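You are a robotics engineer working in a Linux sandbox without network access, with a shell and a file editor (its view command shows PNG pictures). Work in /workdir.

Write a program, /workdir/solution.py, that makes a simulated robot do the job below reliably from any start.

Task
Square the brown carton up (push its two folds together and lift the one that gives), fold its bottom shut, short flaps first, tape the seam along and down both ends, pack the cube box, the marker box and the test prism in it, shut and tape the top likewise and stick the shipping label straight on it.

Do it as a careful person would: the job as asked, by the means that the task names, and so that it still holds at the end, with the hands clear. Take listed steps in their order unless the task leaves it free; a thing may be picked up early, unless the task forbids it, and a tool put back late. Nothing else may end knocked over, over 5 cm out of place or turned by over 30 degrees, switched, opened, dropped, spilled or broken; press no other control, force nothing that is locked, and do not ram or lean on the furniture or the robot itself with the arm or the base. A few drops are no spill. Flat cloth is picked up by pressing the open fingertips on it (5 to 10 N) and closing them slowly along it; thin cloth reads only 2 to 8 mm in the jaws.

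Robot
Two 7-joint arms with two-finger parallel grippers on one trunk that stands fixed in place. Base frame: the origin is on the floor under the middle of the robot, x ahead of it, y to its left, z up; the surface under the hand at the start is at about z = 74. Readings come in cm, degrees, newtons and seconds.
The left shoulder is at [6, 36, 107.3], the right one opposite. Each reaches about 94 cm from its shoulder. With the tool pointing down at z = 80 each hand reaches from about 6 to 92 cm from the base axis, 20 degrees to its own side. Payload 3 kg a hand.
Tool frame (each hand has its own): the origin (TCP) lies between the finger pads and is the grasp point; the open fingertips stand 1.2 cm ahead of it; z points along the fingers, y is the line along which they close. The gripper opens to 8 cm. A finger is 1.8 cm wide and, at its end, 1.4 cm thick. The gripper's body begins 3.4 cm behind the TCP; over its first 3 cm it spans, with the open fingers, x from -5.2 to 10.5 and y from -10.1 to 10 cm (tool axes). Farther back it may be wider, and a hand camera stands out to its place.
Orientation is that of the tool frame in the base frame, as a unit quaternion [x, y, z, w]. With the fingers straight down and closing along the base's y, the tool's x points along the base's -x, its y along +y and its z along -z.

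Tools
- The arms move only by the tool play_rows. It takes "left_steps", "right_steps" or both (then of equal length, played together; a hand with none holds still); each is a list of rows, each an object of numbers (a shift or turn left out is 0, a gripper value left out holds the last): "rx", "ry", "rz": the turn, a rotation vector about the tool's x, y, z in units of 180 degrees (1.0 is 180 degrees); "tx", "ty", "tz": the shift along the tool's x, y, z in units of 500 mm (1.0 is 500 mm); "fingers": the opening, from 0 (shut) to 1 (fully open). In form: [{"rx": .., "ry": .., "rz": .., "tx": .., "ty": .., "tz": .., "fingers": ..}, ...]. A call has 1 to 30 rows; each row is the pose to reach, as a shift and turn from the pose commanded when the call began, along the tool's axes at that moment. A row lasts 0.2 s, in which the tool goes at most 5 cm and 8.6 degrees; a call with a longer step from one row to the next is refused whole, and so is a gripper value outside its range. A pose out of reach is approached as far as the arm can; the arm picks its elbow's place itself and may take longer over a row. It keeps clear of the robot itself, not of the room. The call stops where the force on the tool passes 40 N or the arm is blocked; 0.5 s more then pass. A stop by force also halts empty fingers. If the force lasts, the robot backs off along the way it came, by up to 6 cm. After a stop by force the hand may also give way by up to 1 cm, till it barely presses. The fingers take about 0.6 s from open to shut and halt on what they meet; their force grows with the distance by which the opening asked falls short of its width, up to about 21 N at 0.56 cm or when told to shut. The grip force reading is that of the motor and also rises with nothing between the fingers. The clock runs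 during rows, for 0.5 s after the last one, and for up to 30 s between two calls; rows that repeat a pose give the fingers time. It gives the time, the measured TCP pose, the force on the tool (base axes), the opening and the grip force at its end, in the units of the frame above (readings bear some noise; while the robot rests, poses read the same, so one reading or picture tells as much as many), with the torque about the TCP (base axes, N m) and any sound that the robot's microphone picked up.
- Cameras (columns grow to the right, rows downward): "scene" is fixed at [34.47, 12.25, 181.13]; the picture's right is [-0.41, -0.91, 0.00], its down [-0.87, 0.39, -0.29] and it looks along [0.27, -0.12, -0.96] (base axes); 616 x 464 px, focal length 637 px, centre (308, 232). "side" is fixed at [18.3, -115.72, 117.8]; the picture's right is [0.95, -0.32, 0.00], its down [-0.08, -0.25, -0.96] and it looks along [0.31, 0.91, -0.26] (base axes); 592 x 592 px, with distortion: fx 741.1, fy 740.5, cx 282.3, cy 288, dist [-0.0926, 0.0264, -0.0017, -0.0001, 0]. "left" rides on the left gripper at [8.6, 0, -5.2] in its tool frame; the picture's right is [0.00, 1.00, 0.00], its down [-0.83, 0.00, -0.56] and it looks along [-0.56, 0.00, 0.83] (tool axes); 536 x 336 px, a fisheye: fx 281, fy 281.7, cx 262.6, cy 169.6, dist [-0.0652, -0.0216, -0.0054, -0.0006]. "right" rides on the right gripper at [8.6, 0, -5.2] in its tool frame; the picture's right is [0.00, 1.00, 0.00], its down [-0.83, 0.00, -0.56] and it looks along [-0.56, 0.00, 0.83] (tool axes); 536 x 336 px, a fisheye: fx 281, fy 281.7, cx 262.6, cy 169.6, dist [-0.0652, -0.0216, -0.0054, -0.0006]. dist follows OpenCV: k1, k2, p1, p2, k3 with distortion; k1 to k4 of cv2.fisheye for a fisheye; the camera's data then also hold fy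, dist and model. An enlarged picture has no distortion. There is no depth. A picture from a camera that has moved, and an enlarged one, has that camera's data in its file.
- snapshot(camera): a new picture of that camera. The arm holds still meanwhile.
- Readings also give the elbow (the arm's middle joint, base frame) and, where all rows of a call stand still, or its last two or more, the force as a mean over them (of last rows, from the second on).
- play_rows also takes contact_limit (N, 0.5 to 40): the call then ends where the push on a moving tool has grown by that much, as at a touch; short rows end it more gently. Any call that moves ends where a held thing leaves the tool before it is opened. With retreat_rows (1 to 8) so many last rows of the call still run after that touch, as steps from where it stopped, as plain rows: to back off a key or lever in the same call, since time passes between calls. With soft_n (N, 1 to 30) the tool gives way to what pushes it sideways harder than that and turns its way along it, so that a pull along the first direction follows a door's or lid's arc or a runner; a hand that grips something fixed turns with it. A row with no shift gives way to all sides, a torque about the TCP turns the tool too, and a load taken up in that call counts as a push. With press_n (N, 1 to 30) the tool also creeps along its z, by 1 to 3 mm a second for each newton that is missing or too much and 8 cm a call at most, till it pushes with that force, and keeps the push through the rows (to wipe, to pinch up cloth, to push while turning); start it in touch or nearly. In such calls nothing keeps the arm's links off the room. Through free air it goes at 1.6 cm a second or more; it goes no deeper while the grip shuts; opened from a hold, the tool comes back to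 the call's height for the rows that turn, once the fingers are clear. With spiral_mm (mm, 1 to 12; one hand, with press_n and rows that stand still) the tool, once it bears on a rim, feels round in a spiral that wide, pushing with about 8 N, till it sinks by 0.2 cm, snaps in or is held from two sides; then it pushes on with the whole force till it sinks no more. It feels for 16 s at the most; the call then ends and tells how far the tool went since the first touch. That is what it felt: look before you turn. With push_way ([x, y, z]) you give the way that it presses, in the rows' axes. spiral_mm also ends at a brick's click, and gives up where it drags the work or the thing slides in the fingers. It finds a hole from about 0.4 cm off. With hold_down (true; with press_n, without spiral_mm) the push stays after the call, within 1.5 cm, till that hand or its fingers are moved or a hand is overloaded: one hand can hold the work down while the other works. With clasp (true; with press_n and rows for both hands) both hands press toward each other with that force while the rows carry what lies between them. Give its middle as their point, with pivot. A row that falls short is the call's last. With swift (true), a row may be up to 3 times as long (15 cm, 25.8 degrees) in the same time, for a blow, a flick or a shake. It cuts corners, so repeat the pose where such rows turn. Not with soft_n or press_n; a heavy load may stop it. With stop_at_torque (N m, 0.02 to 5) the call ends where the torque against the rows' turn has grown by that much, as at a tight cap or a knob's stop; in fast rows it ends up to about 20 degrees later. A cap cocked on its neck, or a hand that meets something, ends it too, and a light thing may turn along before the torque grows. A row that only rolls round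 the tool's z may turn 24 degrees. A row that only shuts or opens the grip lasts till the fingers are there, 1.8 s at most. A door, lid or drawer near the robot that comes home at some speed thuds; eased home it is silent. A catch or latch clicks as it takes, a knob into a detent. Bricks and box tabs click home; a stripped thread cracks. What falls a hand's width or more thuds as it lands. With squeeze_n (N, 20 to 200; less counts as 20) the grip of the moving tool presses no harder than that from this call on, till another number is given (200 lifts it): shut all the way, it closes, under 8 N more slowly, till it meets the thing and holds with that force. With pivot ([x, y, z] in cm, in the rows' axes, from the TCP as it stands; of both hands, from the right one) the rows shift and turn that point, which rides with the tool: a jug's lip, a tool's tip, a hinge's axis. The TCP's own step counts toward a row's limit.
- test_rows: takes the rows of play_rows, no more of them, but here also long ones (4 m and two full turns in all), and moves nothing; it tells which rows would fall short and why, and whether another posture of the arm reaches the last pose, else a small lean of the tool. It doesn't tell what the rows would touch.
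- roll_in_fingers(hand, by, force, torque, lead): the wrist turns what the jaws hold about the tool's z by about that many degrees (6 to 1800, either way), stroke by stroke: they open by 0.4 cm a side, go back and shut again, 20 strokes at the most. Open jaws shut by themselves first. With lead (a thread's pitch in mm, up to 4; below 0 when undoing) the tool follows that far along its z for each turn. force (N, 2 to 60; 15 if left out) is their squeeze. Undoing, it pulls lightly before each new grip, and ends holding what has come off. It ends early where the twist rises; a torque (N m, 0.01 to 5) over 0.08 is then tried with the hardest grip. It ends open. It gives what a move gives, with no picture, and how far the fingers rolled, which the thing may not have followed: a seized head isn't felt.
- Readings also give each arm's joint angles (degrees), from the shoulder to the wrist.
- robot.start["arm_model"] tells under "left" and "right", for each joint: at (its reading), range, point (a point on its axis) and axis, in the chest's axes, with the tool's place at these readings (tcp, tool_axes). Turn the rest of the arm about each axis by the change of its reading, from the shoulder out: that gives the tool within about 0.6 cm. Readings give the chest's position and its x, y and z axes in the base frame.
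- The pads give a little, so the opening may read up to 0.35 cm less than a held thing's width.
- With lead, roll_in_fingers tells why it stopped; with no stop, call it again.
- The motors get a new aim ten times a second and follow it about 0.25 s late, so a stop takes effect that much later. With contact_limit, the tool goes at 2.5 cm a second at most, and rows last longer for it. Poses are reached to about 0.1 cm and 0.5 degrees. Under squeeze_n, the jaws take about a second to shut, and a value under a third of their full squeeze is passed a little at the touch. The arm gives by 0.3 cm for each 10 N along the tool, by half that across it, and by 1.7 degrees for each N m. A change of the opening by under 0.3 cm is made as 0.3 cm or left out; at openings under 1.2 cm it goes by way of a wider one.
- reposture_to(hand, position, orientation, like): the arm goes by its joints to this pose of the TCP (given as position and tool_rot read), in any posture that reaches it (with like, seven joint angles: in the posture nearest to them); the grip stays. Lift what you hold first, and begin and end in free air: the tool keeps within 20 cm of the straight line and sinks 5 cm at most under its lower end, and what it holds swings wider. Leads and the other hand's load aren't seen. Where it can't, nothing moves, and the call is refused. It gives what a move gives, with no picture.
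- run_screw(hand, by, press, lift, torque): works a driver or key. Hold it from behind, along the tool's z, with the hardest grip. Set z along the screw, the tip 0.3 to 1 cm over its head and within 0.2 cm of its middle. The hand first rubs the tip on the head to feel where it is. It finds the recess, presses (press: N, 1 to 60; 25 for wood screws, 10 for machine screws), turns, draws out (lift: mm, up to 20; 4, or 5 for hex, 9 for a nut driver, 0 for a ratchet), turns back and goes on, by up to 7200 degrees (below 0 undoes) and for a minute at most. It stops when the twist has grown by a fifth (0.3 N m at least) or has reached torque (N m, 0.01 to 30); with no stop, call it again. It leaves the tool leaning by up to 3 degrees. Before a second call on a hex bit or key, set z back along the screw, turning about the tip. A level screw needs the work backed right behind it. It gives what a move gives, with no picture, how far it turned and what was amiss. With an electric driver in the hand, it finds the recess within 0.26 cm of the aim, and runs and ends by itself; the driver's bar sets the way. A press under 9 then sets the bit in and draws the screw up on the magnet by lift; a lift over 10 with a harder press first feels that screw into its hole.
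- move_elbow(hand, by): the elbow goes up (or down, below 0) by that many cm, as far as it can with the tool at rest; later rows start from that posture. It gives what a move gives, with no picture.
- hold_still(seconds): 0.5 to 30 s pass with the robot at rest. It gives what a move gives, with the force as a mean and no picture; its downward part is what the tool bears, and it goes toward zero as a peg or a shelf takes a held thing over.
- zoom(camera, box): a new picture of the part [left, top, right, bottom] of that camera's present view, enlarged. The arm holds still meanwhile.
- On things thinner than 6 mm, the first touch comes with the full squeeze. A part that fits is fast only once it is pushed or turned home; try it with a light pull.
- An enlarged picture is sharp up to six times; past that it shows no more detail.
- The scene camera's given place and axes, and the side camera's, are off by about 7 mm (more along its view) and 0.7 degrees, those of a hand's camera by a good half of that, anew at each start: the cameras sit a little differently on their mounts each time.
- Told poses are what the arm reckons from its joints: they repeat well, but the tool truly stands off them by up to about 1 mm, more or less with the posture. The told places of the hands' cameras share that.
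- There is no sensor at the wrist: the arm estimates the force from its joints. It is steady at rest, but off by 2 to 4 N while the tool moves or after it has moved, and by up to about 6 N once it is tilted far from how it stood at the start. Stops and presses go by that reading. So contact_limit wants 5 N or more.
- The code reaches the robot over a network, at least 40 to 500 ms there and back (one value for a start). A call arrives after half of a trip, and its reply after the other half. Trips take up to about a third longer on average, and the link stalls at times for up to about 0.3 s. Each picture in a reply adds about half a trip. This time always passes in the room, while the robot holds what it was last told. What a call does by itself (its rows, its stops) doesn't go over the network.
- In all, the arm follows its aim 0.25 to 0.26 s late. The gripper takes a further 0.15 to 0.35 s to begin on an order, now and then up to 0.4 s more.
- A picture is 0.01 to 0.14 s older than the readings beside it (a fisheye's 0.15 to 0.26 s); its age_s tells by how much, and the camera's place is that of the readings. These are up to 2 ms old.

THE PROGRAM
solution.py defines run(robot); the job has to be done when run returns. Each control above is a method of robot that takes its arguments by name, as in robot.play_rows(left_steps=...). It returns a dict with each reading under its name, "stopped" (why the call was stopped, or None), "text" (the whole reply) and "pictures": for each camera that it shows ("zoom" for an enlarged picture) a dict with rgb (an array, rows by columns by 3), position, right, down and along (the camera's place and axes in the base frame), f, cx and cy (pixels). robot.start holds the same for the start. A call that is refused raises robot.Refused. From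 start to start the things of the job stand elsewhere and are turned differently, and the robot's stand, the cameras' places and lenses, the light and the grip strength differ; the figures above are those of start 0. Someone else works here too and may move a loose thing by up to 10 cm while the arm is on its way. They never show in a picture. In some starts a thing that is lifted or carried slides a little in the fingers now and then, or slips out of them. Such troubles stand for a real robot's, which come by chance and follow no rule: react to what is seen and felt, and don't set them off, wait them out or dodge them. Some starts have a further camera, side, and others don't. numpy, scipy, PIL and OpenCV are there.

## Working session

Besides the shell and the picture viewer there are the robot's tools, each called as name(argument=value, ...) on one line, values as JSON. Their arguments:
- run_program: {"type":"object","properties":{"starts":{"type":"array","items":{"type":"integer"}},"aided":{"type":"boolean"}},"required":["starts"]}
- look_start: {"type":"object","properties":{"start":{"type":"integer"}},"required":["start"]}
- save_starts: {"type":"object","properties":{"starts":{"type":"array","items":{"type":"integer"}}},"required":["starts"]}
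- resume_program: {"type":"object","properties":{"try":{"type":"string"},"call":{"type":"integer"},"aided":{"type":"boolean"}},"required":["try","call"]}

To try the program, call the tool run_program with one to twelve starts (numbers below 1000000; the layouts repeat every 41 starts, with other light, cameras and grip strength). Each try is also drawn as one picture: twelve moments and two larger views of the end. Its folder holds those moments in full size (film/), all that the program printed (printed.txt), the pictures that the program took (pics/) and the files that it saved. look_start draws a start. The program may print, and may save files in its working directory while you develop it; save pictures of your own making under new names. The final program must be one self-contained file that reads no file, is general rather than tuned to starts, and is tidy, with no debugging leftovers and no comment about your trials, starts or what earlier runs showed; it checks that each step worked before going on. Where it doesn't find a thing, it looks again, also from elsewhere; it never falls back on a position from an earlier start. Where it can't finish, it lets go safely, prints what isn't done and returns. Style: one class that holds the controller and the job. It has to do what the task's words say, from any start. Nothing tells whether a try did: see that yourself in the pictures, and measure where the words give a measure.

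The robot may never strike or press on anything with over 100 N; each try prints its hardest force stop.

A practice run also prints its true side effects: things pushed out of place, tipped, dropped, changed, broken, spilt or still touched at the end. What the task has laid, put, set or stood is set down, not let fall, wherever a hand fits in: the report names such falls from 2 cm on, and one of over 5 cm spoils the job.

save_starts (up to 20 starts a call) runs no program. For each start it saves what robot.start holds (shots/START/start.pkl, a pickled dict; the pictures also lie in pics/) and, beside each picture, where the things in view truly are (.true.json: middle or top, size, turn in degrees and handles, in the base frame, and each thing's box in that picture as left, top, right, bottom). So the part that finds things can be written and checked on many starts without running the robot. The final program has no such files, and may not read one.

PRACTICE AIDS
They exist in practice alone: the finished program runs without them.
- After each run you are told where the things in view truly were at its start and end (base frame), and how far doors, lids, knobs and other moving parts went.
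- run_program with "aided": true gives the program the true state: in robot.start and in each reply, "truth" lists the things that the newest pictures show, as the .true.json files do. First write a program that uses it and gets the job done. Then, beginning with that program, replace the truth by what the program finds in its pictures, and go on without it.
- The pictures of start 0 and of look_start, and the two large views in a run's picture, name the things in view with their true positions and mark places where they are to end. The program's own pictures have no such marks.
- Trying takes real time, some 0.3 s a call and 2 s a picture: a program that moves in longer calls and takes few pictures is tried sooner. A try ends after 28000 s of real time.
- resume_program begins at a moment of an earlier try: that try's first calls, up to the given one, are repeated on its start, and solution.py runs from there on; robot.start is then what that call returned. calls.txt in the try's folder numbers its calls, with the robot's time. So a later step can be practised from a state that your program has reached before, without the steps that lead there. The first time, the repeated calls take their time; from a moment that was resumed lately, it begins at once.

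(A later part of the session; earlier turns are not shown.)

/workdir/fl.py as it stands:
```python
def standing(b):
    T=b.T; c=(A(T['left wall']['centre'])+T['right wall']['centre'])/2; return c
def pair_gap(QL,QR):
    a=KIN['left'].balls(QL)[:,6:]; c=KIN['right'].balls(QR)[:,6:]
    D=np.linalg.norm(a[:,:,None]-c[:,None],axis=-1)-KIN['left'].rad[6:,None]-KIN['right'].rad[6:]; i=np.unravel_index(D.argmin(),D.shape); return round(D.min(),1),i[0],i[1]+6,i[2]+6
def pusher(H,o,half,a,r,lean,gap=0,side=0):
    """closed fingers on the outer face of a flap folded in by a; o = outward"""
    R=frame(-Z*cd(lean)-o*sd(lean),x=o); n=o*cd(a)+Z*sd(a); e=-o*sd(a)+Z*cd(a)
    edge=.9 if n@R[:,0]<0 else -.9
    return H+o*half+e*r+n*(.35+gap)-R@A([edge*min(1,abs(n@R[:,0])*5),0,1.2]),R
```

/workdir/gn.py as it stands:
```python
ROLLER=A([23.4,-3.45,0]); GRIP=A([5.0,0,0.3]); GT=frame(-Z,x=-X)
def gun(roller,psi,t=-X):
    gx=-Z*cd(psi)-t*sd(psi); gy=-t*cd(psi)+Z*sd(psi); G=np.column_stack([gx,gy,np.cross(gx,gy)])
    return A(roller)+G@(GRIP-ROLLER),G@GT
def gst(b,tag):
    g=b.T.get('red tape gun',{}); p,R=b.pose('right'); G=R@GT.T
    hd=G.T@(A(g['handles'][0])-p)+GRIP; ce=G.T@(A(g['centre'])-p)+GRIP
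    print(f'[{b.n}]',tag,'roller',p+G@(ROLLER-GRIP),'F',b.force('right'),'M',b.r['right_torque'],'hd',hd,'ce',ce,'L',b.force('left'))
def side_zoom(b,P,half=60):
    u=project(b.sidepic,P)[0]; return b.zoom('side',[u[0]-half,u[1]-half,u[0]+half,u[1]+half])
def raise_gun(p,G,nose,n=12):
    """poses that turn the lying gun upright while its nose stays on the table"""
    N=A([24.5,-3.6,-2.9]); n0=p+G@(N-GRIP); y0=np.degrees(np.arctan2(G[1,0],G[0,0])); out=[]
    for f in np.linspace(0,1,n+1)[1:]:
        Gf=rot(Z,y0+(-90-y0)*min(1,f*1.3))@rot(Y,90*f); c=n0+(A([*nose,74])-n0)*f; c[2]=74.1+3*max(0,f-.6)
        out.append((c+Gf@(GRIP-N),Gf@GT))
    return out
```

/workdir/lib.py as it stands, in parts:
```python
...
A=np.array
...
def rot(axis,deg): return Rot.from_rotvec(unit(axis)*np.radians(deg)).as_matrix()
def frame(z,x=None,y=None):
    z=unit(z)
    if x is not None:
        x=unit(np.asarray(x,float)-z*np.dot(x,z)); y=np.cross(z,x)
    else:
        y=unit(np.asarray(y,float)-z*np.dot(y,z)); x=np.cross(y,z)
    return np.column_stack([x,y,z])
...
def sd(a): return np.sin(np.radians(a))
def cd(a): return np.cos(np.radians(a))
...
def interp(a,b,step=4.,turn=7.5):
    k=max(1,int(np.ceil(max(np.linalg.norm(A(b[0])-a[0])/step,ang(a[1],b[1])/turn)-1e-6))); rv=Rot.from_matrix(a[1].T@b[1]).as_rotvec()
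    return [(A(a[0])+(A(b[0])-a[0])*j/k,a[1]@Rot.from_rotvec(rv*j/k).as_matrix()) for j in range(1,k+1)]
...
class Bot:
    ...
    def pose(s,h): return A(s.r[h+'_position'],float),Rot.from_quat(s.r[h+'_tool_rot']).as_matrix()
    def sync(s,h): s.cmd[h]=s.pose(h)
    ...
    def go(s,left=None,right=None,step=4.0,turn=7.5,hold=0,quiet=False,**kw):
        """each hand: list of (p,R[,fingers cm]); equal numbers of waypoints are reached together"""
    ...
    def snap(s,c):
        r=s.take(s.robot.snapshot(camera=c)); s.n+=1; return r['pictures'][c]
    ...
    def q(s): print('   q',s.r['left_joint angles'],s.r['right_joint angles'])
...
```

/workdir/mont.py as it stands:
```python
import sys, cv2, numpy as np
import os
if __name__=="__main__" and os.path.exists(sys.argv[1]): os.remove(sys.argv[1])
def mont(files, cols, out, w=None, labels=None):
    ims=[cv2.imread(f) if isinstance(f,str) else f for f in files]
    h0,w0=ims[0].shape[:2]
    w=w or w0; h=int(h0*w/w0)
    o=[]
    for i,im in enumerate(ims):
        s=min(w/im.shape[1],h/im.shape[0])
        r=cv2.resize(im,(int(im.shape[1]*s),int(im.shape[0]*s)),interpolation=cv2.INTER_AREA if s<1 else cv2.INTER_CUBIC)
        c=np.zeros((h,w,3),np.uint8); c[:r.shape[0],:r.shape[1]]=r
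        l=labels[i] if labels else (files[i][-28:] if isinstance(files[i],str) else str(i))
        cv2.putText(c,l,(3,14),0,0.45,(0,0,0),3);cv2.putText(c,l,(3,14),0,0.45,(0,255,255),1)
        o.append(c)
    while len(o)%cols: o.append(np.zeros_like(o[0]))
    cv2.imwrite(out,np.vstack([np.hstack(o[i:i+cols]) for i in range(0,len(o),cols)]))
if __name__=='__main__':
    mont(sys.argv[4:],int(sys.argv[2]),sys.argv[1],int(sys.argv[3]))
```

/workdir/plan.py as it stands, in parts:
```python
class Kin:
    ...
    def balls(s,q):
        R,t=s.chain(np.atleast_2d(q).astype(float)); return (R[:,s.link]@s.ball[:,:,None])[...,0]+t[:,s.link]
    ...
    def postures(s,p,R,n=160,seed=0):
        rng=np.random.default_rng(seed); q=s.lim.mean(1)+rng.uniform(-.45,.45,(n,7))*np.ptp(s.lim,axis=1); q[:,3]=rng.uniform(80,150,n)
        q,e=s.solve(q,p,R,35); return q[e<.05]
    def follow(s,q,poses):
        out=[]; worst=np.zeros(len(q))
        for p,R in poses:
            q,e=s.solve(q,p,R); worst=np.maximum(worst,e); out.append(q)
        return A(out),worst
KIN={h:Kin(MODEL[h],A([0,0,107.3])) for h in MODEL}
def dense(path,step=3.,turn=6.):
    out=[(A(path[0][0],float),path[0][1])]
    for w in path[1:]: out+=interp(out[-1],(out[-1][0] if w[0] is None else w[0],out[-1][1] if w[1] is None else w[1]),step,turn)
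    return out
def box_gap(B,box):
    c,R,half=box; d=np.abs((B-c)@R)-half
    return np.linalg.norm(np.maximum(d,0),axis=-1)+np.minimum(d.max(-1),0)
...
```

View /workdir/v/a.png

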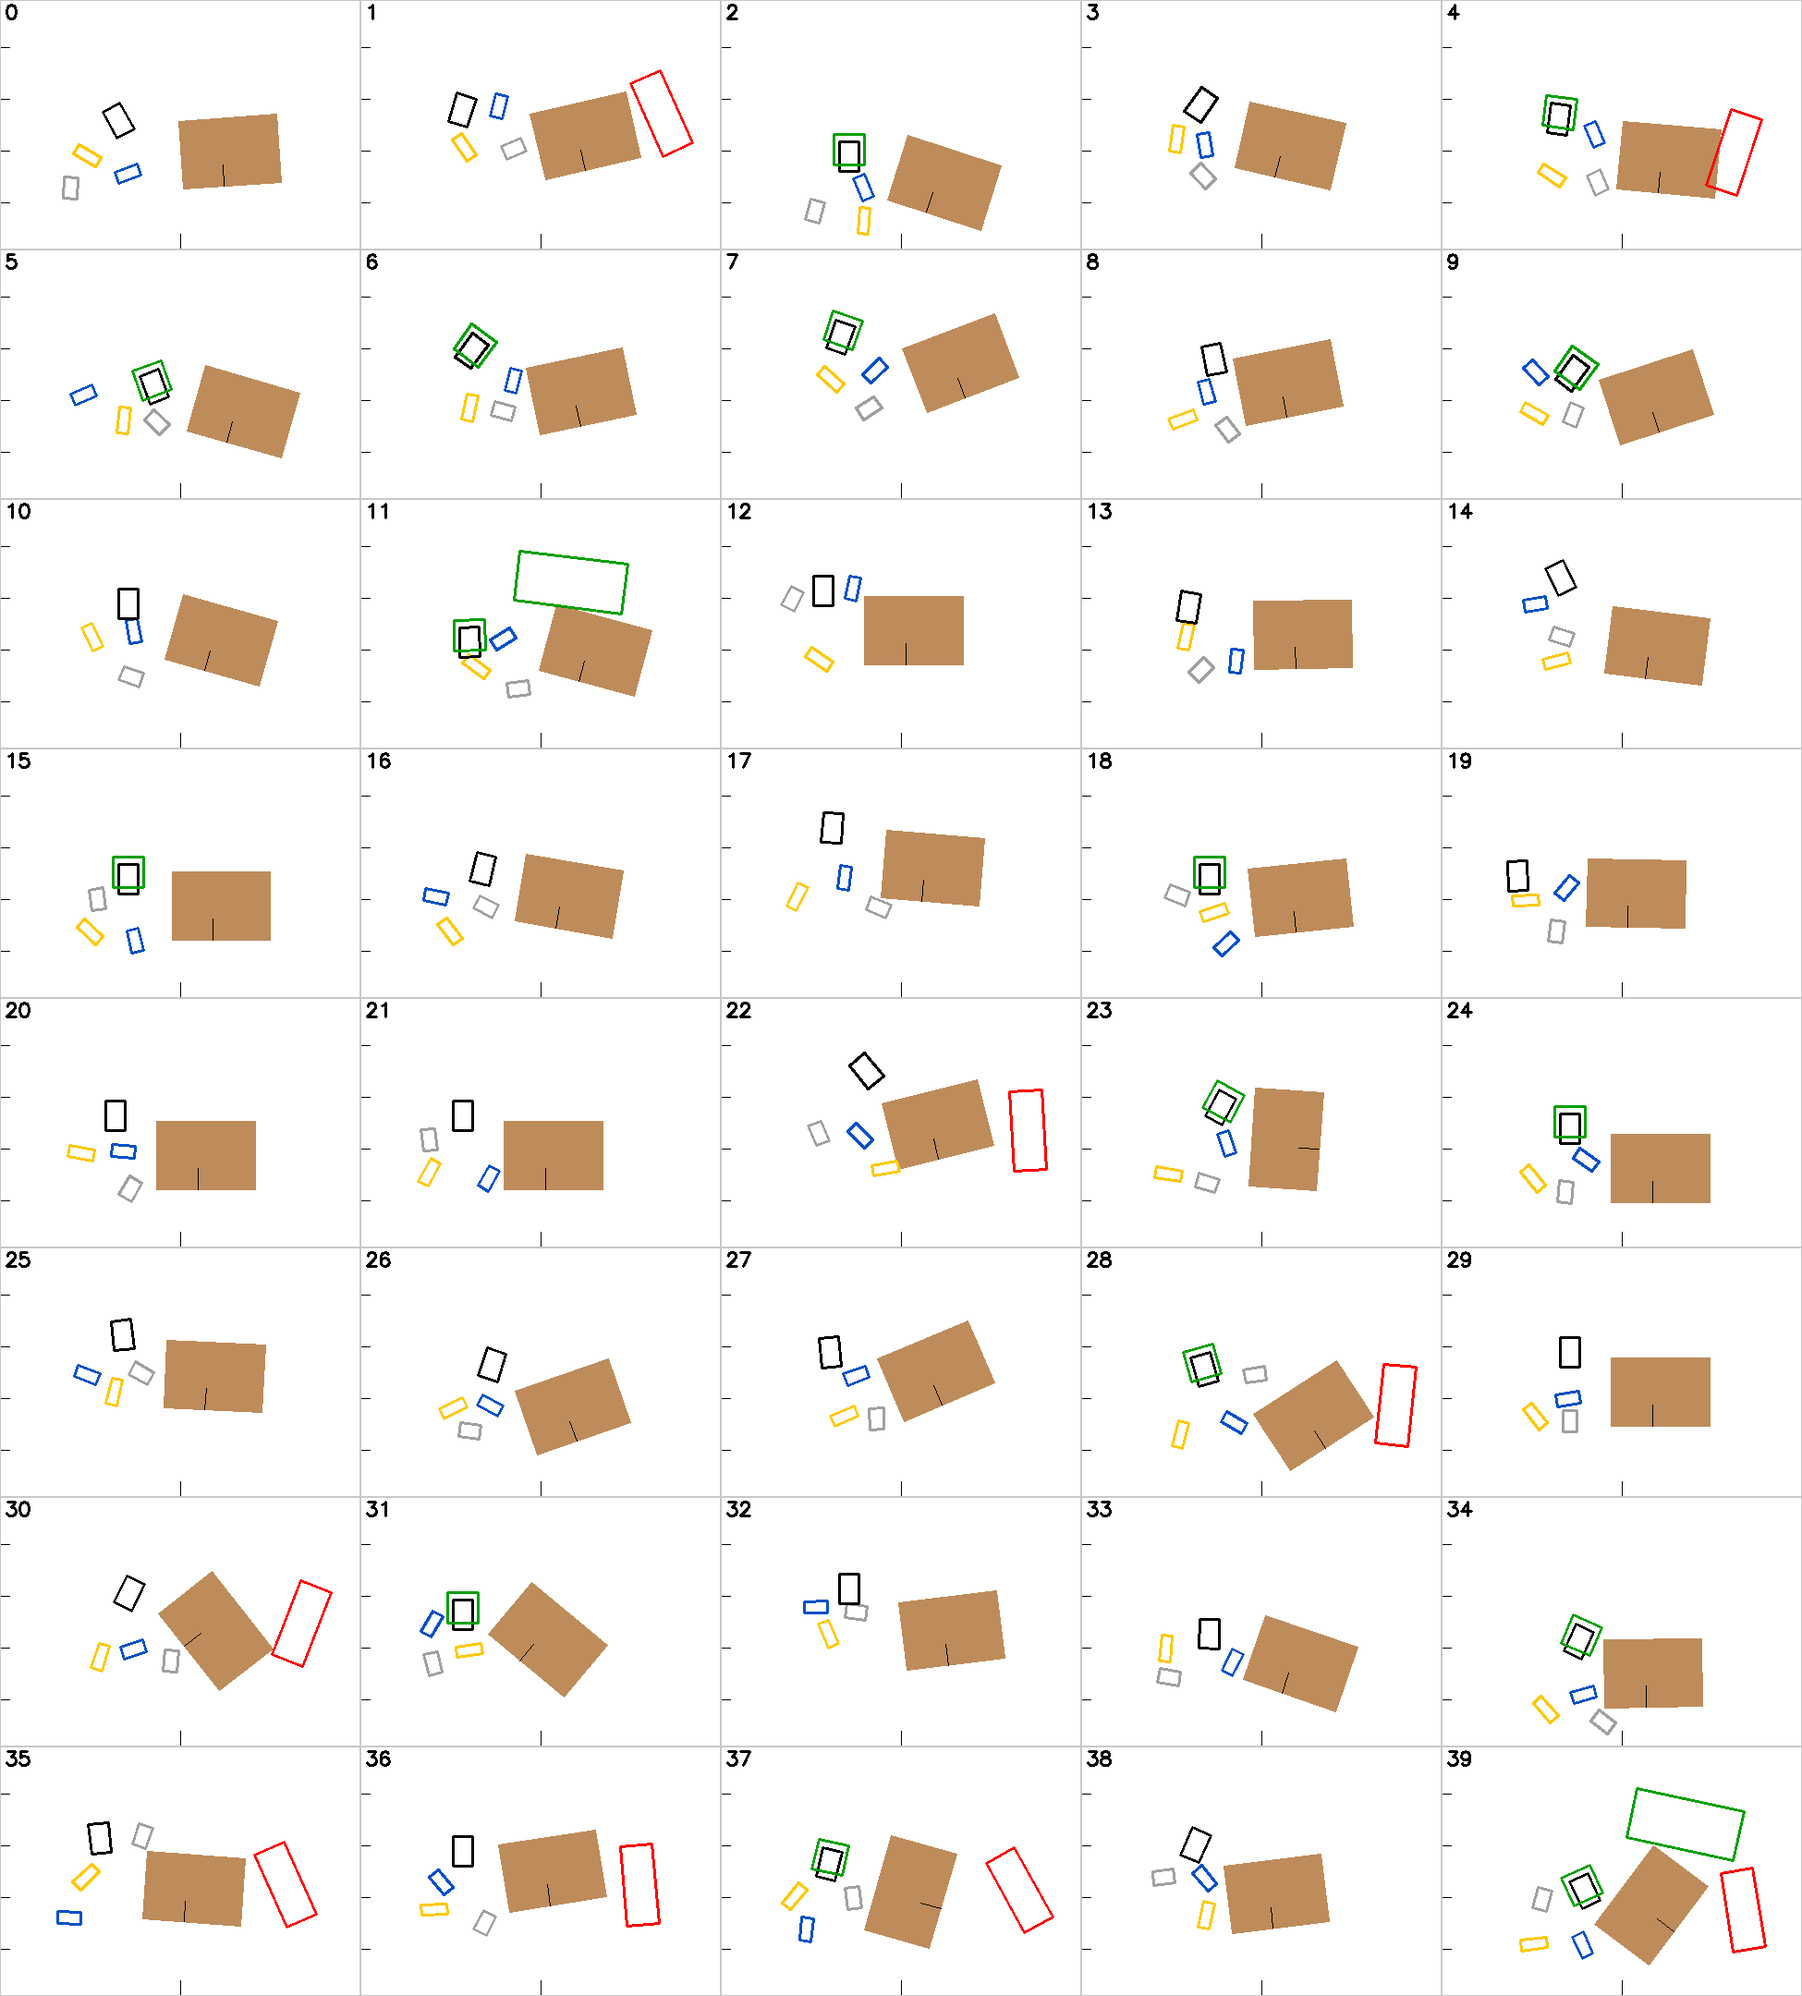

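```bash
cd /workdir; cat lib.py plan.py > kp.py; cat > ks.py <<'E'
from kp import *
import sys,time
ROLLER=A([23.4,-3.45,0]); GRIP=A([5.0,0,0.3])
def gun(roller,psi,t,tau):
    gx=-Z*cd(psi)-t*sd(psi); gy=-t*cd(psi)+Z*sd(psi); G=np.column_stack([gx,gy,np.cross(gx,gy)])
    return A(roller)+G@(GRIP-ROLLER),G@frame(-Z*cd(tau)+X*sd(tau),x=-X)
def longpose(H,o,a,out=0,xs=1):
    lean=np.interp(a,[5,45],[0,40]); R=frame(-Z*cd(lean)-o*sd(lean),x=o*xs); n=o*cd(a)+Z*sd(a); e=-o*sd(a)+Z*cd(a); P=H+o*(8+out)+n*.35
    return P+e*(7 if a<=50 else 4.7)-R@A([0,0,1.2]),R
def gaps(h,Q,boxes):
    k=KIN[h]; B=k.balls(Q.reshape(-1,7)); g=np.minimum(np.minimum(56-B[...,1],B[...,2]-72),99)
    g[:,20:]=99
    for box in boxes: g=np.minimum(g,box_gap(B,box))
    for y in(36,-36):
        d=np.hypot(B[...,0]-6,B[...,1]-y)-7; d=np.hypot(np.maximum(d,0),np.maximum(B[...,2]-107,0))
        if (y>0)==(h=='left'): d[:,:8]=99
        g=np.minimum(g,d)
    return (g-k.rad).min(1).reshape(Q.shape[:-1])
def cands(h,path,boxes,K=12):
    k=KIN[h]; ps=dense(path,5,10); q=k.postures(*ps[0],n=120)
    if not len(q): return None
    Q,err=k.follow(q,ps); marg=np.minimum(Q-k.lim[:,0],k.lim[:,1]-Q).min((0,2)); gap=gaps(h,Q,boxes).min(0)
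    sp=np.abs(np.diff(Q,axis=0)).max((0,2))
    sc=np.minimum(np.minimum(marg/4,gap),np.minimum((40-sp)/3,8))-np.maximum(err-.3,0)*10
    o=np.argsort(-sc)[:K]; return Q[:,o],sc[o],marg[o],gap[o]
def one(h,path,boxes):
    c=cands(h,path,boxes); return -99 if c is None else c[1][0]
def two(pl,pr,boxes):
    a,b=cands('left',pl,boxes,20),cands('right',pr,boxes,20)
    if a is None or b is None: return -99
    n=8; ia=np.linspace(0,len(a[0])-1,n).round().astype(int); ib=np.linspace(0,len(b[0])-1,n).round().astype(int)
    BA=KIN['left'].balls(a[0][ia].reshape(-1,7)).reshape(n,-1,24,3)[:,:,3:]; BB=KIN['right'].balls(b[0][ib].reshape(-1,7)).reshape(n,-1,24,3)[:,:,3:]
    r=KIN['left'].rad[3:]
    D=(np.linalg.norm(BA[:,:,None,:,None]-BB[:,None,:,None,:],axis=-1)-r[:,None]-r).min((0,3,4))
    S=np.minimum(np.minimum(a[1][:,None],b[1]),D); return S.max()
def phases(xe,xc,yc,phi,top,tau=30):
    t=A([-cd(phi),sd(phi),0]); s=np.cross(t,Z); c=A([xc,yc,top]); L=xe+37
    R=rot(Y,30); boxes=[(A([L+7.6,-15,87.2])+R@X*3,R,A([3,27,15.3])),(A([xe+30,22,77.7]),np.eye(3),A([10,10,3.8]))]
    g=lambda a,z,psi:gun(c+t*a+Z*z,psi,t,tau)
    tape=[g(-14,-5.5,-45),g(-12.5,1.5,-45),g(-9,1,0),g(2,1,0),g(11,1,5),g(12.6,0,65),g(12.6,-5.5,65),g(12.6,-5.5,35)]
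    o={}
    o['tape']=one('right',tape,boxes)
    Rh=frame(-Z*cd(45)-t*sd(45),x=Z); hold=[(c+t*9+Z*6,Rh),(c+t*9+Z*1.3,Rh),(c+t*9+Z*1.2,Rh)]
    o['hold']=two(hold,tape[:4],boxes)
    Rh=frame(-Z*cd(40)-s*sd(40),x=Z); hold=[(c+s*6+Z*2,Rh),(c+s*6+Z*1.3,Rh),(c+s*6+Z*1.2,Rh)]
    o['side']=two(hold,tape,boxes)
    aa=(-40,0,20,45,70,90); o['F3']=two([longpose(c,s,a) for a in aa],[longpose(c,-s,a) for a in aa],boxes)
    if top>90:
      for nm,ax,hw in(('turnS',s,8.35),('turnT',t,11.35)):
        best=-99
        for sg in(1,-1):
          for xl in(1,-1):
            P={}
            for h,d in(('left',ax),('right',-ax)):
                P[h]=[]
                for a in range(0,181,15):
                    K=rot(ax*sg,a); tl=25*cd(a); z=np.interp(a,[0,45,135,180],[86,92,92,81])
                    R=K@frame(-d*cd(tl)-Z*sd(tl),x=-Z*xl); P[h].append((A([xc,yc,z])+d*hw-R@Z*1.2,R))
            best=max(best,two(P['left'],P['right'],boxes))
        o[nm]=best
    return o
if __name__=='__main__':
  for xe,xc in((30,48),(40,55),(50,65)):
    for phi in(0,25,45,65,90):
        for yc in(-20,-8):
            t0=time.time(); a=phases(xe,xc,yc,phi,92.5); b=phases(xe,xc,yc,phi,84.8)
            print(xe,xc,yc,'phi',phi,' '.join('%s %5.1f'%kv for kv in a.items()),'|',' '.join('%5.1f'%v for v in b.values()),flush=True)
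E
time python3 ks.py
```

```text
30 48 -20 phi 0 tape -232.5 hold  -4.3 side -232.5 F3   4.5 turnS   4.9 turnT -99.0 | -275.8  -7.5 -275.8   4.5
30 48 -8 phi 0 tape -210.6 hold  -4.3 side -210.6 F3   4.5 turnS   0.3 turnT -99.0 | -192.3  -7.5 -192.3   4.3
30 48 -20 phi 25 tape -99.1 hold  -3.4 side -99.1 F3   4.2 turnS   2.6 turnT  -7.9 | -135.4  -4.6 -135.4   4.4
30 48 -8 phi 25 tape  -3.4 hold  -3.4 side  -3.4 F3   4.5 turnS   0.6 turnT  -9.5 | -21.7  -5.6 -21.7   4.5
30 48 -20 phi 45 tape   2.8 hold   4.5 side   2.8 F3   3.0 turnS  -1.7 turnT -99.0 |   1.5   4.9   1.5   3.3
30 48 -8 phi 45 tape   2.9 hold   4.5 side   2.9 F3   3.5 turnS -23.3 turnT -99.0 |   0.7   0.7   0.7   1.2
30 48 -20 phi 65 tape   1.2 hold   5.4 side   1.2 F3   2.4 turnS -99.0 turnT -67.6 |   0.4   4.7   0.4   1.6
30 48 -8 phi 65 tape   2.7 hold   3.4 side   2.7 F3   0.9 turnS -56.5 turnT   0.6 |   4.2   3.9   4.2   1.6
30 48 -20 phi 90 tape   3.0 hold   2.9 side -99.0 F3 -34.8 turnS -99.0 turnT   3.5 |   1.9   2.0 -99.0 -21.5
30 48 -8 phi 90 tape   2.5 hold   1.9 side  -3.0 F3  -2.1 turnS -99.0 turnT  -0.2 |   1.0   1.4  -5.8  -2.2
40 55 -20 phi 0 tape -99.0 hold -99.0 side -99.0 F3   4.5 turnS   5.9 turnT -99.0 | -99.0 -99.0 -99.0   4.5
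40 55 -8 phi 0 tape -99.0 hold -99.0 side -99.0 F3   4.5 turnS   1.9 turnT -99.0 | -99.0 -99.0 -99.0   4.5
40 55 -20 phi 25 tape -56.8 hold  -0.8 side -56.8 F3   4.5 turnS   5.5 turnT -99.0 | -135.1  -4.2 -135.1   4.5
40 55 -8 phi 25 tape  -0.8 hold  -0.8 side  -0.8 F3   4.5 turnS   0.6 turnT -99.0 | -50.0  -4.6 -50.0   2.6
40 55 -20 phi 45 tape   2.0 hold   3.4 side   2.0 F3   4.5 turnS -57.6 turnT -99.0 |   0.0   5.1   0.0   4.5
40 55 -8 phi 45 tape   2.8 hold   3.3 side   2.8 F3   3.5 turnS -19.7 turnT -99.0 |   2.0   3.3   2.0  -0.0
40 55 -20 phi 65 tape   1.9 hold   4.6 side -99.0 F3  -7.2 turnS -99.0 turnT -24.1 |   1.7   6.8 -99.0  -3.3
40 55 -8 phi 65 tape   1.3 hold   2.6 side   1.3 F3   0.9 turnS -99.0 turnT   2.5 |   2.5   3.9   2.5  -0.0
40 55 -20 phi 90 tape   5.8 hold   2.2 side -99.0 F3 -99.0 turnS -99.0 turnT   4.7 |   1.5   2.4 -99.0 -99.0
40 55 -8 phi 90 tape   3.1 hold   1.8 side -99.0 F3 -10.4 turnS -99.0 turnT  -0.2 |   0.0   2.2 -99.0  -3.3
50 65 -20 phi 0 tape -99.0 hold -99.0 side -99.0 F3   4.5 turnS   5.9 turnT -99.0 | -99.0 -99.0 -99.0   4.5
50 65 -8 phi 0 tape -99.0 hold -99.0 side -99.0 F3   4.5 turnS   1.9 turnT -99.0 | -99.0 -99.0 -99.0   4.5
50 65 -20 phi 25 tape -99.0 hold -99.0 side -99.0 F3   4.5 turnS -29.9 turnT -99.0 | -99.0 -99.0 -99.0   4.5
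50 65 -8 phi 25 tape -99.0 hold -99.0 side -99.0 F3   4.5 turnS   0.6 turnT -99.0 | -99.0 -99.0 -99.0   1.7
50 65 -20 phi 45 tape   0.1 hold   0.7 side -99.0 F3 -99.0 turnS -99.0 turnT -99.0 | -24.6   2.1 -99.0 -99.0
50 65 -8 phi 45 tape   0.4 hold   1.3 side   0.4 F3   1.4 turnS -99.0 turnT -99.0 |  -3.2   2.4  -3.2   0.5
50 65 -20 phi 65 tape   2.2 hold   3.0 side -99.0 F3 -99.0 turnS -99.0 turnT   1.4 |  -1.2   4.9 -99.0 -99.0
50 65 -8 phi 65 tape   0.0 hold   2.8 side -99.0 F3 -99.0 turnS -99.0 turnT   3.4 | -64.1   2.0 -99.0 -44.7
50 65 -20 phi 90 tape   5.7 hold   2.6 side -99.0 F3 -99.0 turnS -99.0 turnT   4.7 |   3.4   2.9 -99.0 -99.0
50 65 -8 phi 90 tape   3.7 hold   3.2 side -99.0 F3 -99.0 turnS -99.0 turnT  -0.2 |   0.0   2.0 -99.0 -99.0
real	0m41.377s
user	0m40.607s
sys	0m0.884s
```

```bash
cd /workdir; ls runs; cat runs/034_start0/printed.txt | cut -c1-260; tail -32 runs/034_start0/calls.txt | cut -c1-160
```

```text
003_start0
004_start0
005_start20
006_start20
007_start20
008_start20
009_start20
010_start20
011_start20
012_start0
013_start0
014_start20
015_start20
016_start20
017_start0
018_start0
019_start0
020_start0
021_start0
022_start0
023_start0
024_start0
025_start0
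026_start0
027_start0
028_start0
029_start0
030_start0
031_start0
032_start0
033_start0
034_start0
035_start0
036_start0
   ! 2 None ['right hand out of reach, approached as far as the arm can: row 3 (row 3: the arm would meet the other arm; short by 0.5 cm and 1.0 degrees)']
   ! off right 2.27 6.8 [-60.9, 47.8, 87.9, 124.7, 66.1, 41.6, 56.0]
[2] s roller [53.56 -5.   93.74] F [ 5.6  2.3 10.9] M [-0.53, 0.45, 0.35] hd [ 0.26  0.04 -0.05] ce [ 9.58  1.47 -0.12] L [-0.2  1.  15. ]
   ! 3 None ['left hand out of reach, approached as far as the arm can: row 2 (row 2: the arm would meet the other arm; short by 0.5 cm and 0.0 degrees)']
   ! off left 2.98 0.2 [33.1, 14.8, 12.7, 121.0, -4.8, 44.4, 48.6]
    left up C [53.7, 3.2, 87.1] 179.0 90 walls [None, 91.8, 88.2] bot LRFB [90.4, 90.8, 90.3, 90.3] top [None, -0.0, 1.3, 0.5]
[4] 58 roller [53.58 -4.89 93.73] F [ 4.4  2.9 11.1] M [-0.4, 0.48, 0.22] hd [ 0.25  0.02 -0.04] ce [ 9.57  1.55 -0.07] L [1.5 0.  5.9]
   ! off left 3.16 0.3 [26.7, -8.2, 9.2, 142.0, 1.9, 45.9, 34.6]
left sc 11.8 marg 45 gap 8.0 err 0.00 sp 4 [   1    2   21  129   54   47 -106] [   7   17   25  124   58   32 -108]
   goq left 2 gap 8.0 lowest 99.0
   at [14.2, 2.2, 7.3, 128.9, 54.2, 46.8, -106.6] [   1.    2.   21.  129.   54.   47. -106.] 551.5
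[8] B t=554.6 | l [55.27  0.66 93.92] F[-2.3  1.4  8.7] g0.0 | r [ 58.23  -5.37 111.83] F[ 4.8  3.9 10.2] g2.24
   ! 9 None ['heard: rip']
   ! off right 2.42 6.6 [-78.4, 50.2, 106.5, 144.1, 75.3, 34.3, 47.7]
[10] near edge roller [42.96 -5.15 94.44] F [ 5.6  2.9 -2. ] M [-0.4, 0.16, 0.41] hd [ 0.24 -0.15 -0.04] ce [ 9.6   1.61 -0.03] L [-2.4  1.9  9. ]
     C [53.7, 3.1, 87.1] 179.0 90 walls [88.2, 91.8, 88.2] bot LRFB [90.0, 90.8, 90.3, 90.3] top [-0.0, -0.0, 0.9, 0.5]
   q [18.9, 15.9, 12.6, 123.8, 61.9, 34.7, -110.6] [-78.4, 50.2, 106.5, 144.1, 75.3, 34.3, 47.7]
   ! off right 3.2 6.5 [-89.7, 64.0, 121.8, 171.0, 102.9, 22.6, -32.9]
   ! off right 3.14 6.4 [-89.9, 64.0, 122.0, 171.1, 103.2, 22.4, -33.1]
[13] round roller [40.63 -5.19 93.73] F [ 4.1  4.5 -0.6] M [-0.47, 0.45, 0.21] hd [ 0.08 -0.17  0.07] ce [ 9.42  1.49 -0.  ] L [-2.   1.9  8.9]
   q [18.9, 15.9, 12.6, 123.8, 61.9, 34.6, -110.6] [-89.9, 64.0, 122.0, 171.1, 103.2, 22.4, -33.1]
   ! off right 3.08 6.4 [-89.2, 62.9, 120.0, 170.6, 102.4, 23.4, -34.0]
[15] press roller [41.09 -5.14 93.09] F [ 3.5  3.3 -0.2] M [-0.55, 0.49, 0.31] hd [ 0.09 -0.11  0.02] ce [ 9.43  1.55 -0.05] L [-1.8  1.6  8.9]
   ! 16 None ['heard: snap, rip']
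   ! off right 2.88 6.4 [-85.3, 57.5, 108.7, 171.0, 102.8, 29.6, -44.1]
[17] down roller [40.6  -5.17 88.21] F [ 5.1  4.2 -0.9] M [-0.48, 0.39, 0.52] hd [ 0.01 -0.19  0.09] ce [9.43 1.52 0.02] L [0.1 1.6 8. ]
   q [18.9, 16.0, 12.6, 123.7, 62.0, 34.6, -110.6] [-85.3, 57.5, 108.7, 171.0, 102.8, 29.6, -44.1]
     C [53.8, 3.2, 87.1] 179.0 90 walls [88.2, 91.8, 88.2] bot LRFB [90.0, 90.8, 90.3, 90.2] top [-0.0, -0.0, 1.1, 0.5]
218 528.1 s play_rows
219 528.4 s snapshot
220 530.5 s play_rows
221 530.6 s snapshot
222 531.0 s zoom
223 532.8 s play_rows
224 533.0 s snapshot
225 535.4 s play_rows
226 535.7 s snapshot
227 538.2 s play_rows
228 538.4 s snapshot
229 540.9 s play_rows
230 541.1 s snapshot
231 541.5 s zoom
232 541.8 s snapshot
233 543.2 s play_rows
234 544.3 s play_rows
235 544.5 s snapshot
236 546.3 s play_rows
237 549.0 s reposture_to
238 551.5 s reposture_to
239 554.6 s play_rows
240 559.6 s play_rows
241 559.9 s snapshot
242 565.1 s play_rows
243 566.1 s play_rows
244 566.5 s snapshot
245 568.3 s play_rows
246 568.6 s snapshot
247 571.8 s play_rows
248 572.0 s snapshot
249 572.3 s zoom
```

```bash
cd /workdir; cat > e22.py <<'E'
def run(robot):
    b=Bot(robot); b.sidepic=b.snap('side'); c=A([53.3,-5.05]); top=92.55; xe=64.7; xn=41.95; r=1.3
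    def at(x,z,psi): return gun([x,c[1],z],psi)
    def mv(tag,*w,**k):
        b.go(right=list(w),hold=2,**k); b.snap('side'); gst(b,tag); print('      C',b.T['brown carton']['centre'],b.T['brown carton']['yaw'],b.T['brown carton']['tilt'],[b.T[k+' bottom flap']['now'] for k in('front','back')])
    p,R=b.pose('left'); b.go(left=[(p+A([-2,3,4]),R),(p+A([-3,25,12]),R)],step=2)
    p,R=b.pose('right'); b.go(right=(p+Z*1,R),step=.5,hold=3); b.sync('right'); gst(b,'free')
    mv('down',at(53,top+r-.35,0),step=.4)
    mv('near edge',at(xn+.8,top+r-.35,5),step=.6)
    mv('tilt',at(xn+.5,top+r-.3,25),step=.6,turn=3)
    mv('edge',at(xn-.6,top+r-.35,25),step=.3)
    mv('past',at(xn-1.6,top+r-.35,40),step=.3,turn=3)
    mv('turn',at(xn-1.8,top+r-.35,68),step=.3,turn=3); side_zoom(b,[xn,c[1],top-2],45)
    mv('low',at(xn-1.6,top-.6,68),step=.3); 
    mv('wall',at(xn-.6,top-3,68),step=.3); side_zoom(b,[xn,c[1],top-2],45)
    mv('wall2',at(xn+.4,top-5.8,68),step=.3); side_zoom(b,[xn,c[1],top-2],45); b.q()
    for psi in(58,48,38): mv(psi,at(xn+.6,top-5.8,psi),step=.3,turn=2)
    side_zoom(b,[xn,c[1],top-2],45)
    mv('away',at(xn-3,top-5.8,38),step=.5); side_zoom(b,[xn,c[1],top-2],45)
E
./mk plan.py fl.py gn.py e22.py
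```

```text
(no output)
```

resume_program(try="034_start0", call=235, aided=true)

```text
start 0: the program ran to its end; ended at 603 s after 35 calls; force stops 0; side effects: parcel gun is still touched; picture: runs/037_start0/film.png
truly, at the start (base frame, cm): brown carton middle [59.2, -11.2, 74.2], turned -86.0 degrees; cube box middle [45.8, 42.3, 75.5], turned -3.0 degrees; brown carton inside top [54.8, -11.6, 82.3], turned -86.0 degrees; marker box middle [51.3, 20.2, 75.7], turned 110.0 degrees; test prism middle [58.3, 35.9, 75.8], turned 150.0 degrees; shipping label middle [71.8, 23.9, 81.5], turned -61.0 degrees; brown carton left bottom flap middle [50.3, -8.9, 74.8], turned to 0.0 degrees (shut 90.0, open 0.0); brown carton front bottom flap middle [50.1, -11.9, 74.2], turned to 0.0 degrees (shut 90.0, open 0.0); brown carton left wall middle [59.0, -8.2, 74.8], turned to 2.0 degrees (shut 90.0, open 0.0); brown carton back bottom flap middle [51.3, -27.9, 75.1], turned to 0.0 degrees (shut 90.0, open 0.0); brown carton back wall middle [60.4, -27.2, 75.1], turned to 178.0 degrees (shut 90.0, open 0.0); brown carton right bottom flap middle [51.9, -30.8, 74.5], turned to -0.0 degrees (shut 90.0, open 0.0); brown carton right wall middle [60.7, -30.2, 74.5], turned to 2.0 degrees (shut 90.0, open 0.0); brown carton left top flap middle [67.7, -7.6, 74.8], turned to 0.0 degrees (shut 90.0, open 0.0); brown carton front top flap middle [68.3, -10.5, 74.2], turned to 0.0 degrees (shut 90.0, open 0.0); brown carton back top flap middle [69.5, -26.5, 75.1], turned to 0.0 degrees (shut 90.0, open 0.0)
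truly, at the end (base frame, cm): brown carton middle [55.4, 3.2, 87.1], turned -179.0 degrees; cube box middle [45.8, 42.3, 75.5], turned -3.0 degrees; brown carton inside top [55.5, -5.0, 91.6], turned -179.0 degrees; marker box middle [51.3, 20.5, 75.7], turned 110.0 degrees; test prism middle [58.3, 35.9, 75.8], turned 150.0 degrees; shipping label middle [71.8, 23.9, 81.5], turned -61.0 degrees; red tape gun middle [34.2, -5.1, 100.9], turned 0.0 degrees; brown carton right wall middle [44.1, -5.2, 87.1], turned to 88.2 degrees (shut 90.0, open 0.0); brown carton right bottom flap middle [48.1, -5.2, 91.8], turned to 90.6 degrees (shut 90.0, open 0.0); brown carton back bottom flap middle [55.1, -9.1, 92.2], turned to 90.3 degrees (shut 90.0, open 0.0); brown carton front bottom flap middle [55.4, -0.9, 92.2], turned to 90.2 degrees (shut 90.0, open 0.0); brown carton right top flap middle [44.1, -5.2, 78.4], turned to -0.0 degrees (shut 90.0, open 0.0); brown carton back wall middle [55.2, -13.2, 87.1], turned to 91.8 degrees (shut 90.0, open 0.0); brown carton left bottom flap middle [62.4, -4.8, 91.8], turned to 90.0 degrees (shut 90.0, open 0.0); brown carton front top flap middle [55.4, 3.1, 78.0], turned to 1.0 degrees (shut 90.0, open 0.0); brown carton back top flap middle [55.2, -13.1, 78.0], turned to 0.8 degrees (shut 90.0, open 0.0)
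truly, parts that move: brown carton left bottom flap turns from 90 (shut) to 0 (open) degrees: 0 at the start, 0 to 90.4 on the way, 90 at the end; brown carton front bottom flap turns from 90 (shut) to 0 (open) degrees: 0 at the start, 0 to 90.3 on the way, 90.2 at the end; brown carton left wall turns from 90 (shut) to 0 (open) degrees: 2 at the start, 2 to 88.2 on the way, 88.2 at the end; brown carton back bottom flap turns from 90 (shut) to 0 (open) degrees: 0 at the start, 0 to 90.3 on the way, 90.3 at the end; brown carton back wall turns from 90 (shut) to 0 (open) degrees: 178 at the start, 91.8 to 178 on the way, 91.8 at the end; brown carton right bottom flap turns from 90 (shut) to 0 (open) degrees: -0 at the start, -0 to 90.8 on the way, 90.6 at the end; brown carton right wall turns from 90 (shut) to 0 (open) degrees: 2 at the start, 2 to 88.2 on the way, 88.2 at the end; brown carton left top flap turns from 90 (shut) to 0 (open) degrees: 0 at the start, 0 to 0 on the way, -0 at the end
0.32] hd [ 0.23 -0.08 -0.06] ce [ 9.61  1.64 -0.07] L [0.4 1.  0.5]
      C [53.7, 3.2, 87.1] 179.0 90 [90.3, 90.3]
   ! 6 None ['heard: rip, rip, rip']
[7] near edge roller [42.61 -5.11 93.86] F [6.6 2.9 9.1] M [-0.66, 0.29, 0.45] hd [ 0.26 -0.1  -0.01] ce [ 9.62  1.56 -0.04] L [0.3 0.5 0.7]
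      C [53.4, 3.2, 87.4] 179.0 90 [90.3, 90.3]
[9] tilt roller [42.43 -5.1  93.82] F [3.7 3.4 5.8] M [-0.45, 0.0, 0.35] hd [ 0.2  -0.2   0.03] ce [ 9.55  1.59 -0.05] L [0.1 0.3 0.9]
      C [53.7, 3.1, 87.1] 179.0 90 [90.3, 90.3]
[11] edge roller [41.43 -5.18 93.79] F [4.7 3.7 7.6] M [-0.36, -0.04, 0.26] hd [ 0.14 -0.21  0.02] ce [ 9.59  1.51 -0.09] L [ 0.4 -0.3  1.3]
      C [53.1, 3.2, 87.6] 179.0 90 [90.3, 90.3]
[13] past roller [40.22 -5.23 93.52] F [ 5.2  3.9 -1.5] M [-0.4, 0.52, 0.41] hd [ 0.16 -0.16  0.  ] ce [ 9.51  1.56 -0.03] L [-0.2  0.1  1.8]
      C [53.7, 3.1, 87.1] 179.0 90 [90.3, 90.3]
[16] turn roller [39.97 -5.16 93.52] F [ 4.3  2.9 -1. ] M [-0.42, 0.41, 0.43] hd [-0.   -0.15  0.05] ce [ 9.36  1.55 -0.04] L [0.2 0.9 1.6]
      C [53.7, 3.1, 87.1] 179.0 90 [90.3, 90.3]
[19] low roller [40.18 -5.23 91.92] F [3.  4.1 0. ] M [-0.4, 0.36, 0.2] hd [-0.01 -0.15  0.08] ce [ 9.35  1.55 -0.01] L [0.2 1.1 1.5]
      C [53.7, 3.1, 87.1] 179.0 90 [90.3, 90.3]
[21] wall roller [41.14 -5.22 89.55] F [ 2.4  3.  -1.1] M [-0.35, 0.44, 0.15] hd [ 0.04 -0.16  0.08] ce [ 9.4   1.54 -0.01] L [0.3 1.8 0. ]
      C [54.1, 3.1, 87.1] 180.0 90 [90.2, 90.3]
[24] wall2 roller [42.15 -5.2  86.73] F [ 3.4  3.7 -1.5] M [-0.42, 0.52, 0.29] hd [ 0.02 -0.15  0.1 ] ce [9.38 1.55 0.01] L [0.6 1.7 0.4]
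      C [55.0, 3.1, 87.1] -179.0 90 [90.2, 90.3]
   q [21.9, -24.0, 1.3, 146.1, 0.6, 57.8, 22.7] [-76.5, 64.0, 91.7, 170.1, 102.1, 25.1, -72.7]
[27] 58 roller [42.46 -5.2  86.85] F [ 2.1  3.1 -1.9] M [-0.41, 0.31, 0.06] hd [ 0.06 -0.15  0.05] ce [ 9.38  1.54 -0.07] L [1.4 1.4 1.3]
      C [55.2, 3.2, 87.1] -179.0 90 [90.2, 90.3]
[29] 48 roller [42.44 -5.19 86.86] F [ 3.2  2.8 -2.3] M [-0.32, 0.47, 0.23] hd [ 0.08 -0.22  0.04] ce [ 9.44  1.5  -0.06] L [0.  2.2 1.4]
      C [55.3, 3.2, 87.1] -179.0 90 [90.2, 90.3]
[31] 38 roller [42.36 -5.28 86.85] F [ 2.6  3.5 -2.1] M [-0.22, 0.37, 0.22] hd [ 0.17 -0.19 -0.01] ce [ 9.5   1.56 -0.06] L [-0.5  1.3  0.8]
      C [55.4, 3.2, 87.1] -179.0 90 [90.2, 90.3]
[34] away roller [38.82 -5.23 86.88] F [ 4.4  2.9 -1.8] M [-0.46, 0.28, 0.26] hd [ 0.09 -0.14  0.09] ce [ 9.51  1.52 -0.04] L [-0.8  1.5  0.8]
      C [55.4, 3.2, 87.1] -179.0 90 [90.2, 90.3]
```

```bash
cd /workdir; head -12 runs/037_start0/printed.txt | cut -c1-200; ls runs/037_start0/pics | grep zoom | grep png; python3 mont.py v/a.png 3 560 $(ls runs/037_start0/pics/*zoom*.png) runs/037_start0/pics/$(ls runs/037_start0/pics | grep side.png | tail -1)
```

```text
[3] free roller [53.84 -5.03 94.25] F [ 3.4  2.6 -2.1] M [-0.37, 0.19, 0.37] hd [ 0.24 -0.14 -0.02] ce [ 9.56  1.57 -0.08] L [ 0.9 -0.1  0.8]
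[5] down roller [52.73 -5.07 93.88] F [5.1 2.6 8.2] M [-0.3, 0.38, 0.32] hd [ 0.23 -0.08 -0.06] ce [ 9.61  1.64 -0.07] L [0.4 1.  0.5]
      C [53.7, 3.2, 87.1] 179.0 90 [90.3, 90.3]
   ! 6 None ['heard: rip, rip, rip']
[7] near edge roller [42.61 -5.11 93.86] F [6.6 2.9 9.1] M [-0.66, 0.29, 0.45] hd [ 0.26 -0.1  -0.01] ce [ 9.62  1.56 -0.04] L [0.3 0.5 0.7]
      C [53.4, 3.2, 87.4] 179.0 90 [90.3, 90.3]
[9] tilt roller [42.43 -5.1  93.82] F [3.7 3.4 5.8] M [-0.45, 0.0, 0.35] hd [ 0.2  -0.2   0.03] ce [ 9.55  1.59 -0.05] L [0.1 0.3 0.9]
      C [53.7, 3.1, 87.1] 179.0 90 [90.3, 90.3]
[11] edge roller [41.43 -5.18 93.79] F [4.7 3.7 7.6] M [-0.36, -0.04, 0.26] hd [ 0.14 -0.21  0.02] ce [ 9.59  1.51 -0.09] L [ 0.4 -0.3  1.3]
      C [53.1, 3.2, 87.6] 179.0 90 [90.3, 90.3]
[13] past roller [40.22 -5.23 93.52] F [ 5.2  3.9 -1.5] M [-0.4, 0.52, 0.41] hd [ 0.16 -0.16  0.  ] ce [ 9.51  1.56 -0.03] L [-0.2  0.1  1.8]
      C [53.7, 3.1, 87.1] 179.0 90 [90.3, 90.3]
307_zoom.png
312_zoom.png
315_zoom.png
323_zoom.png
326_zoom.png
```

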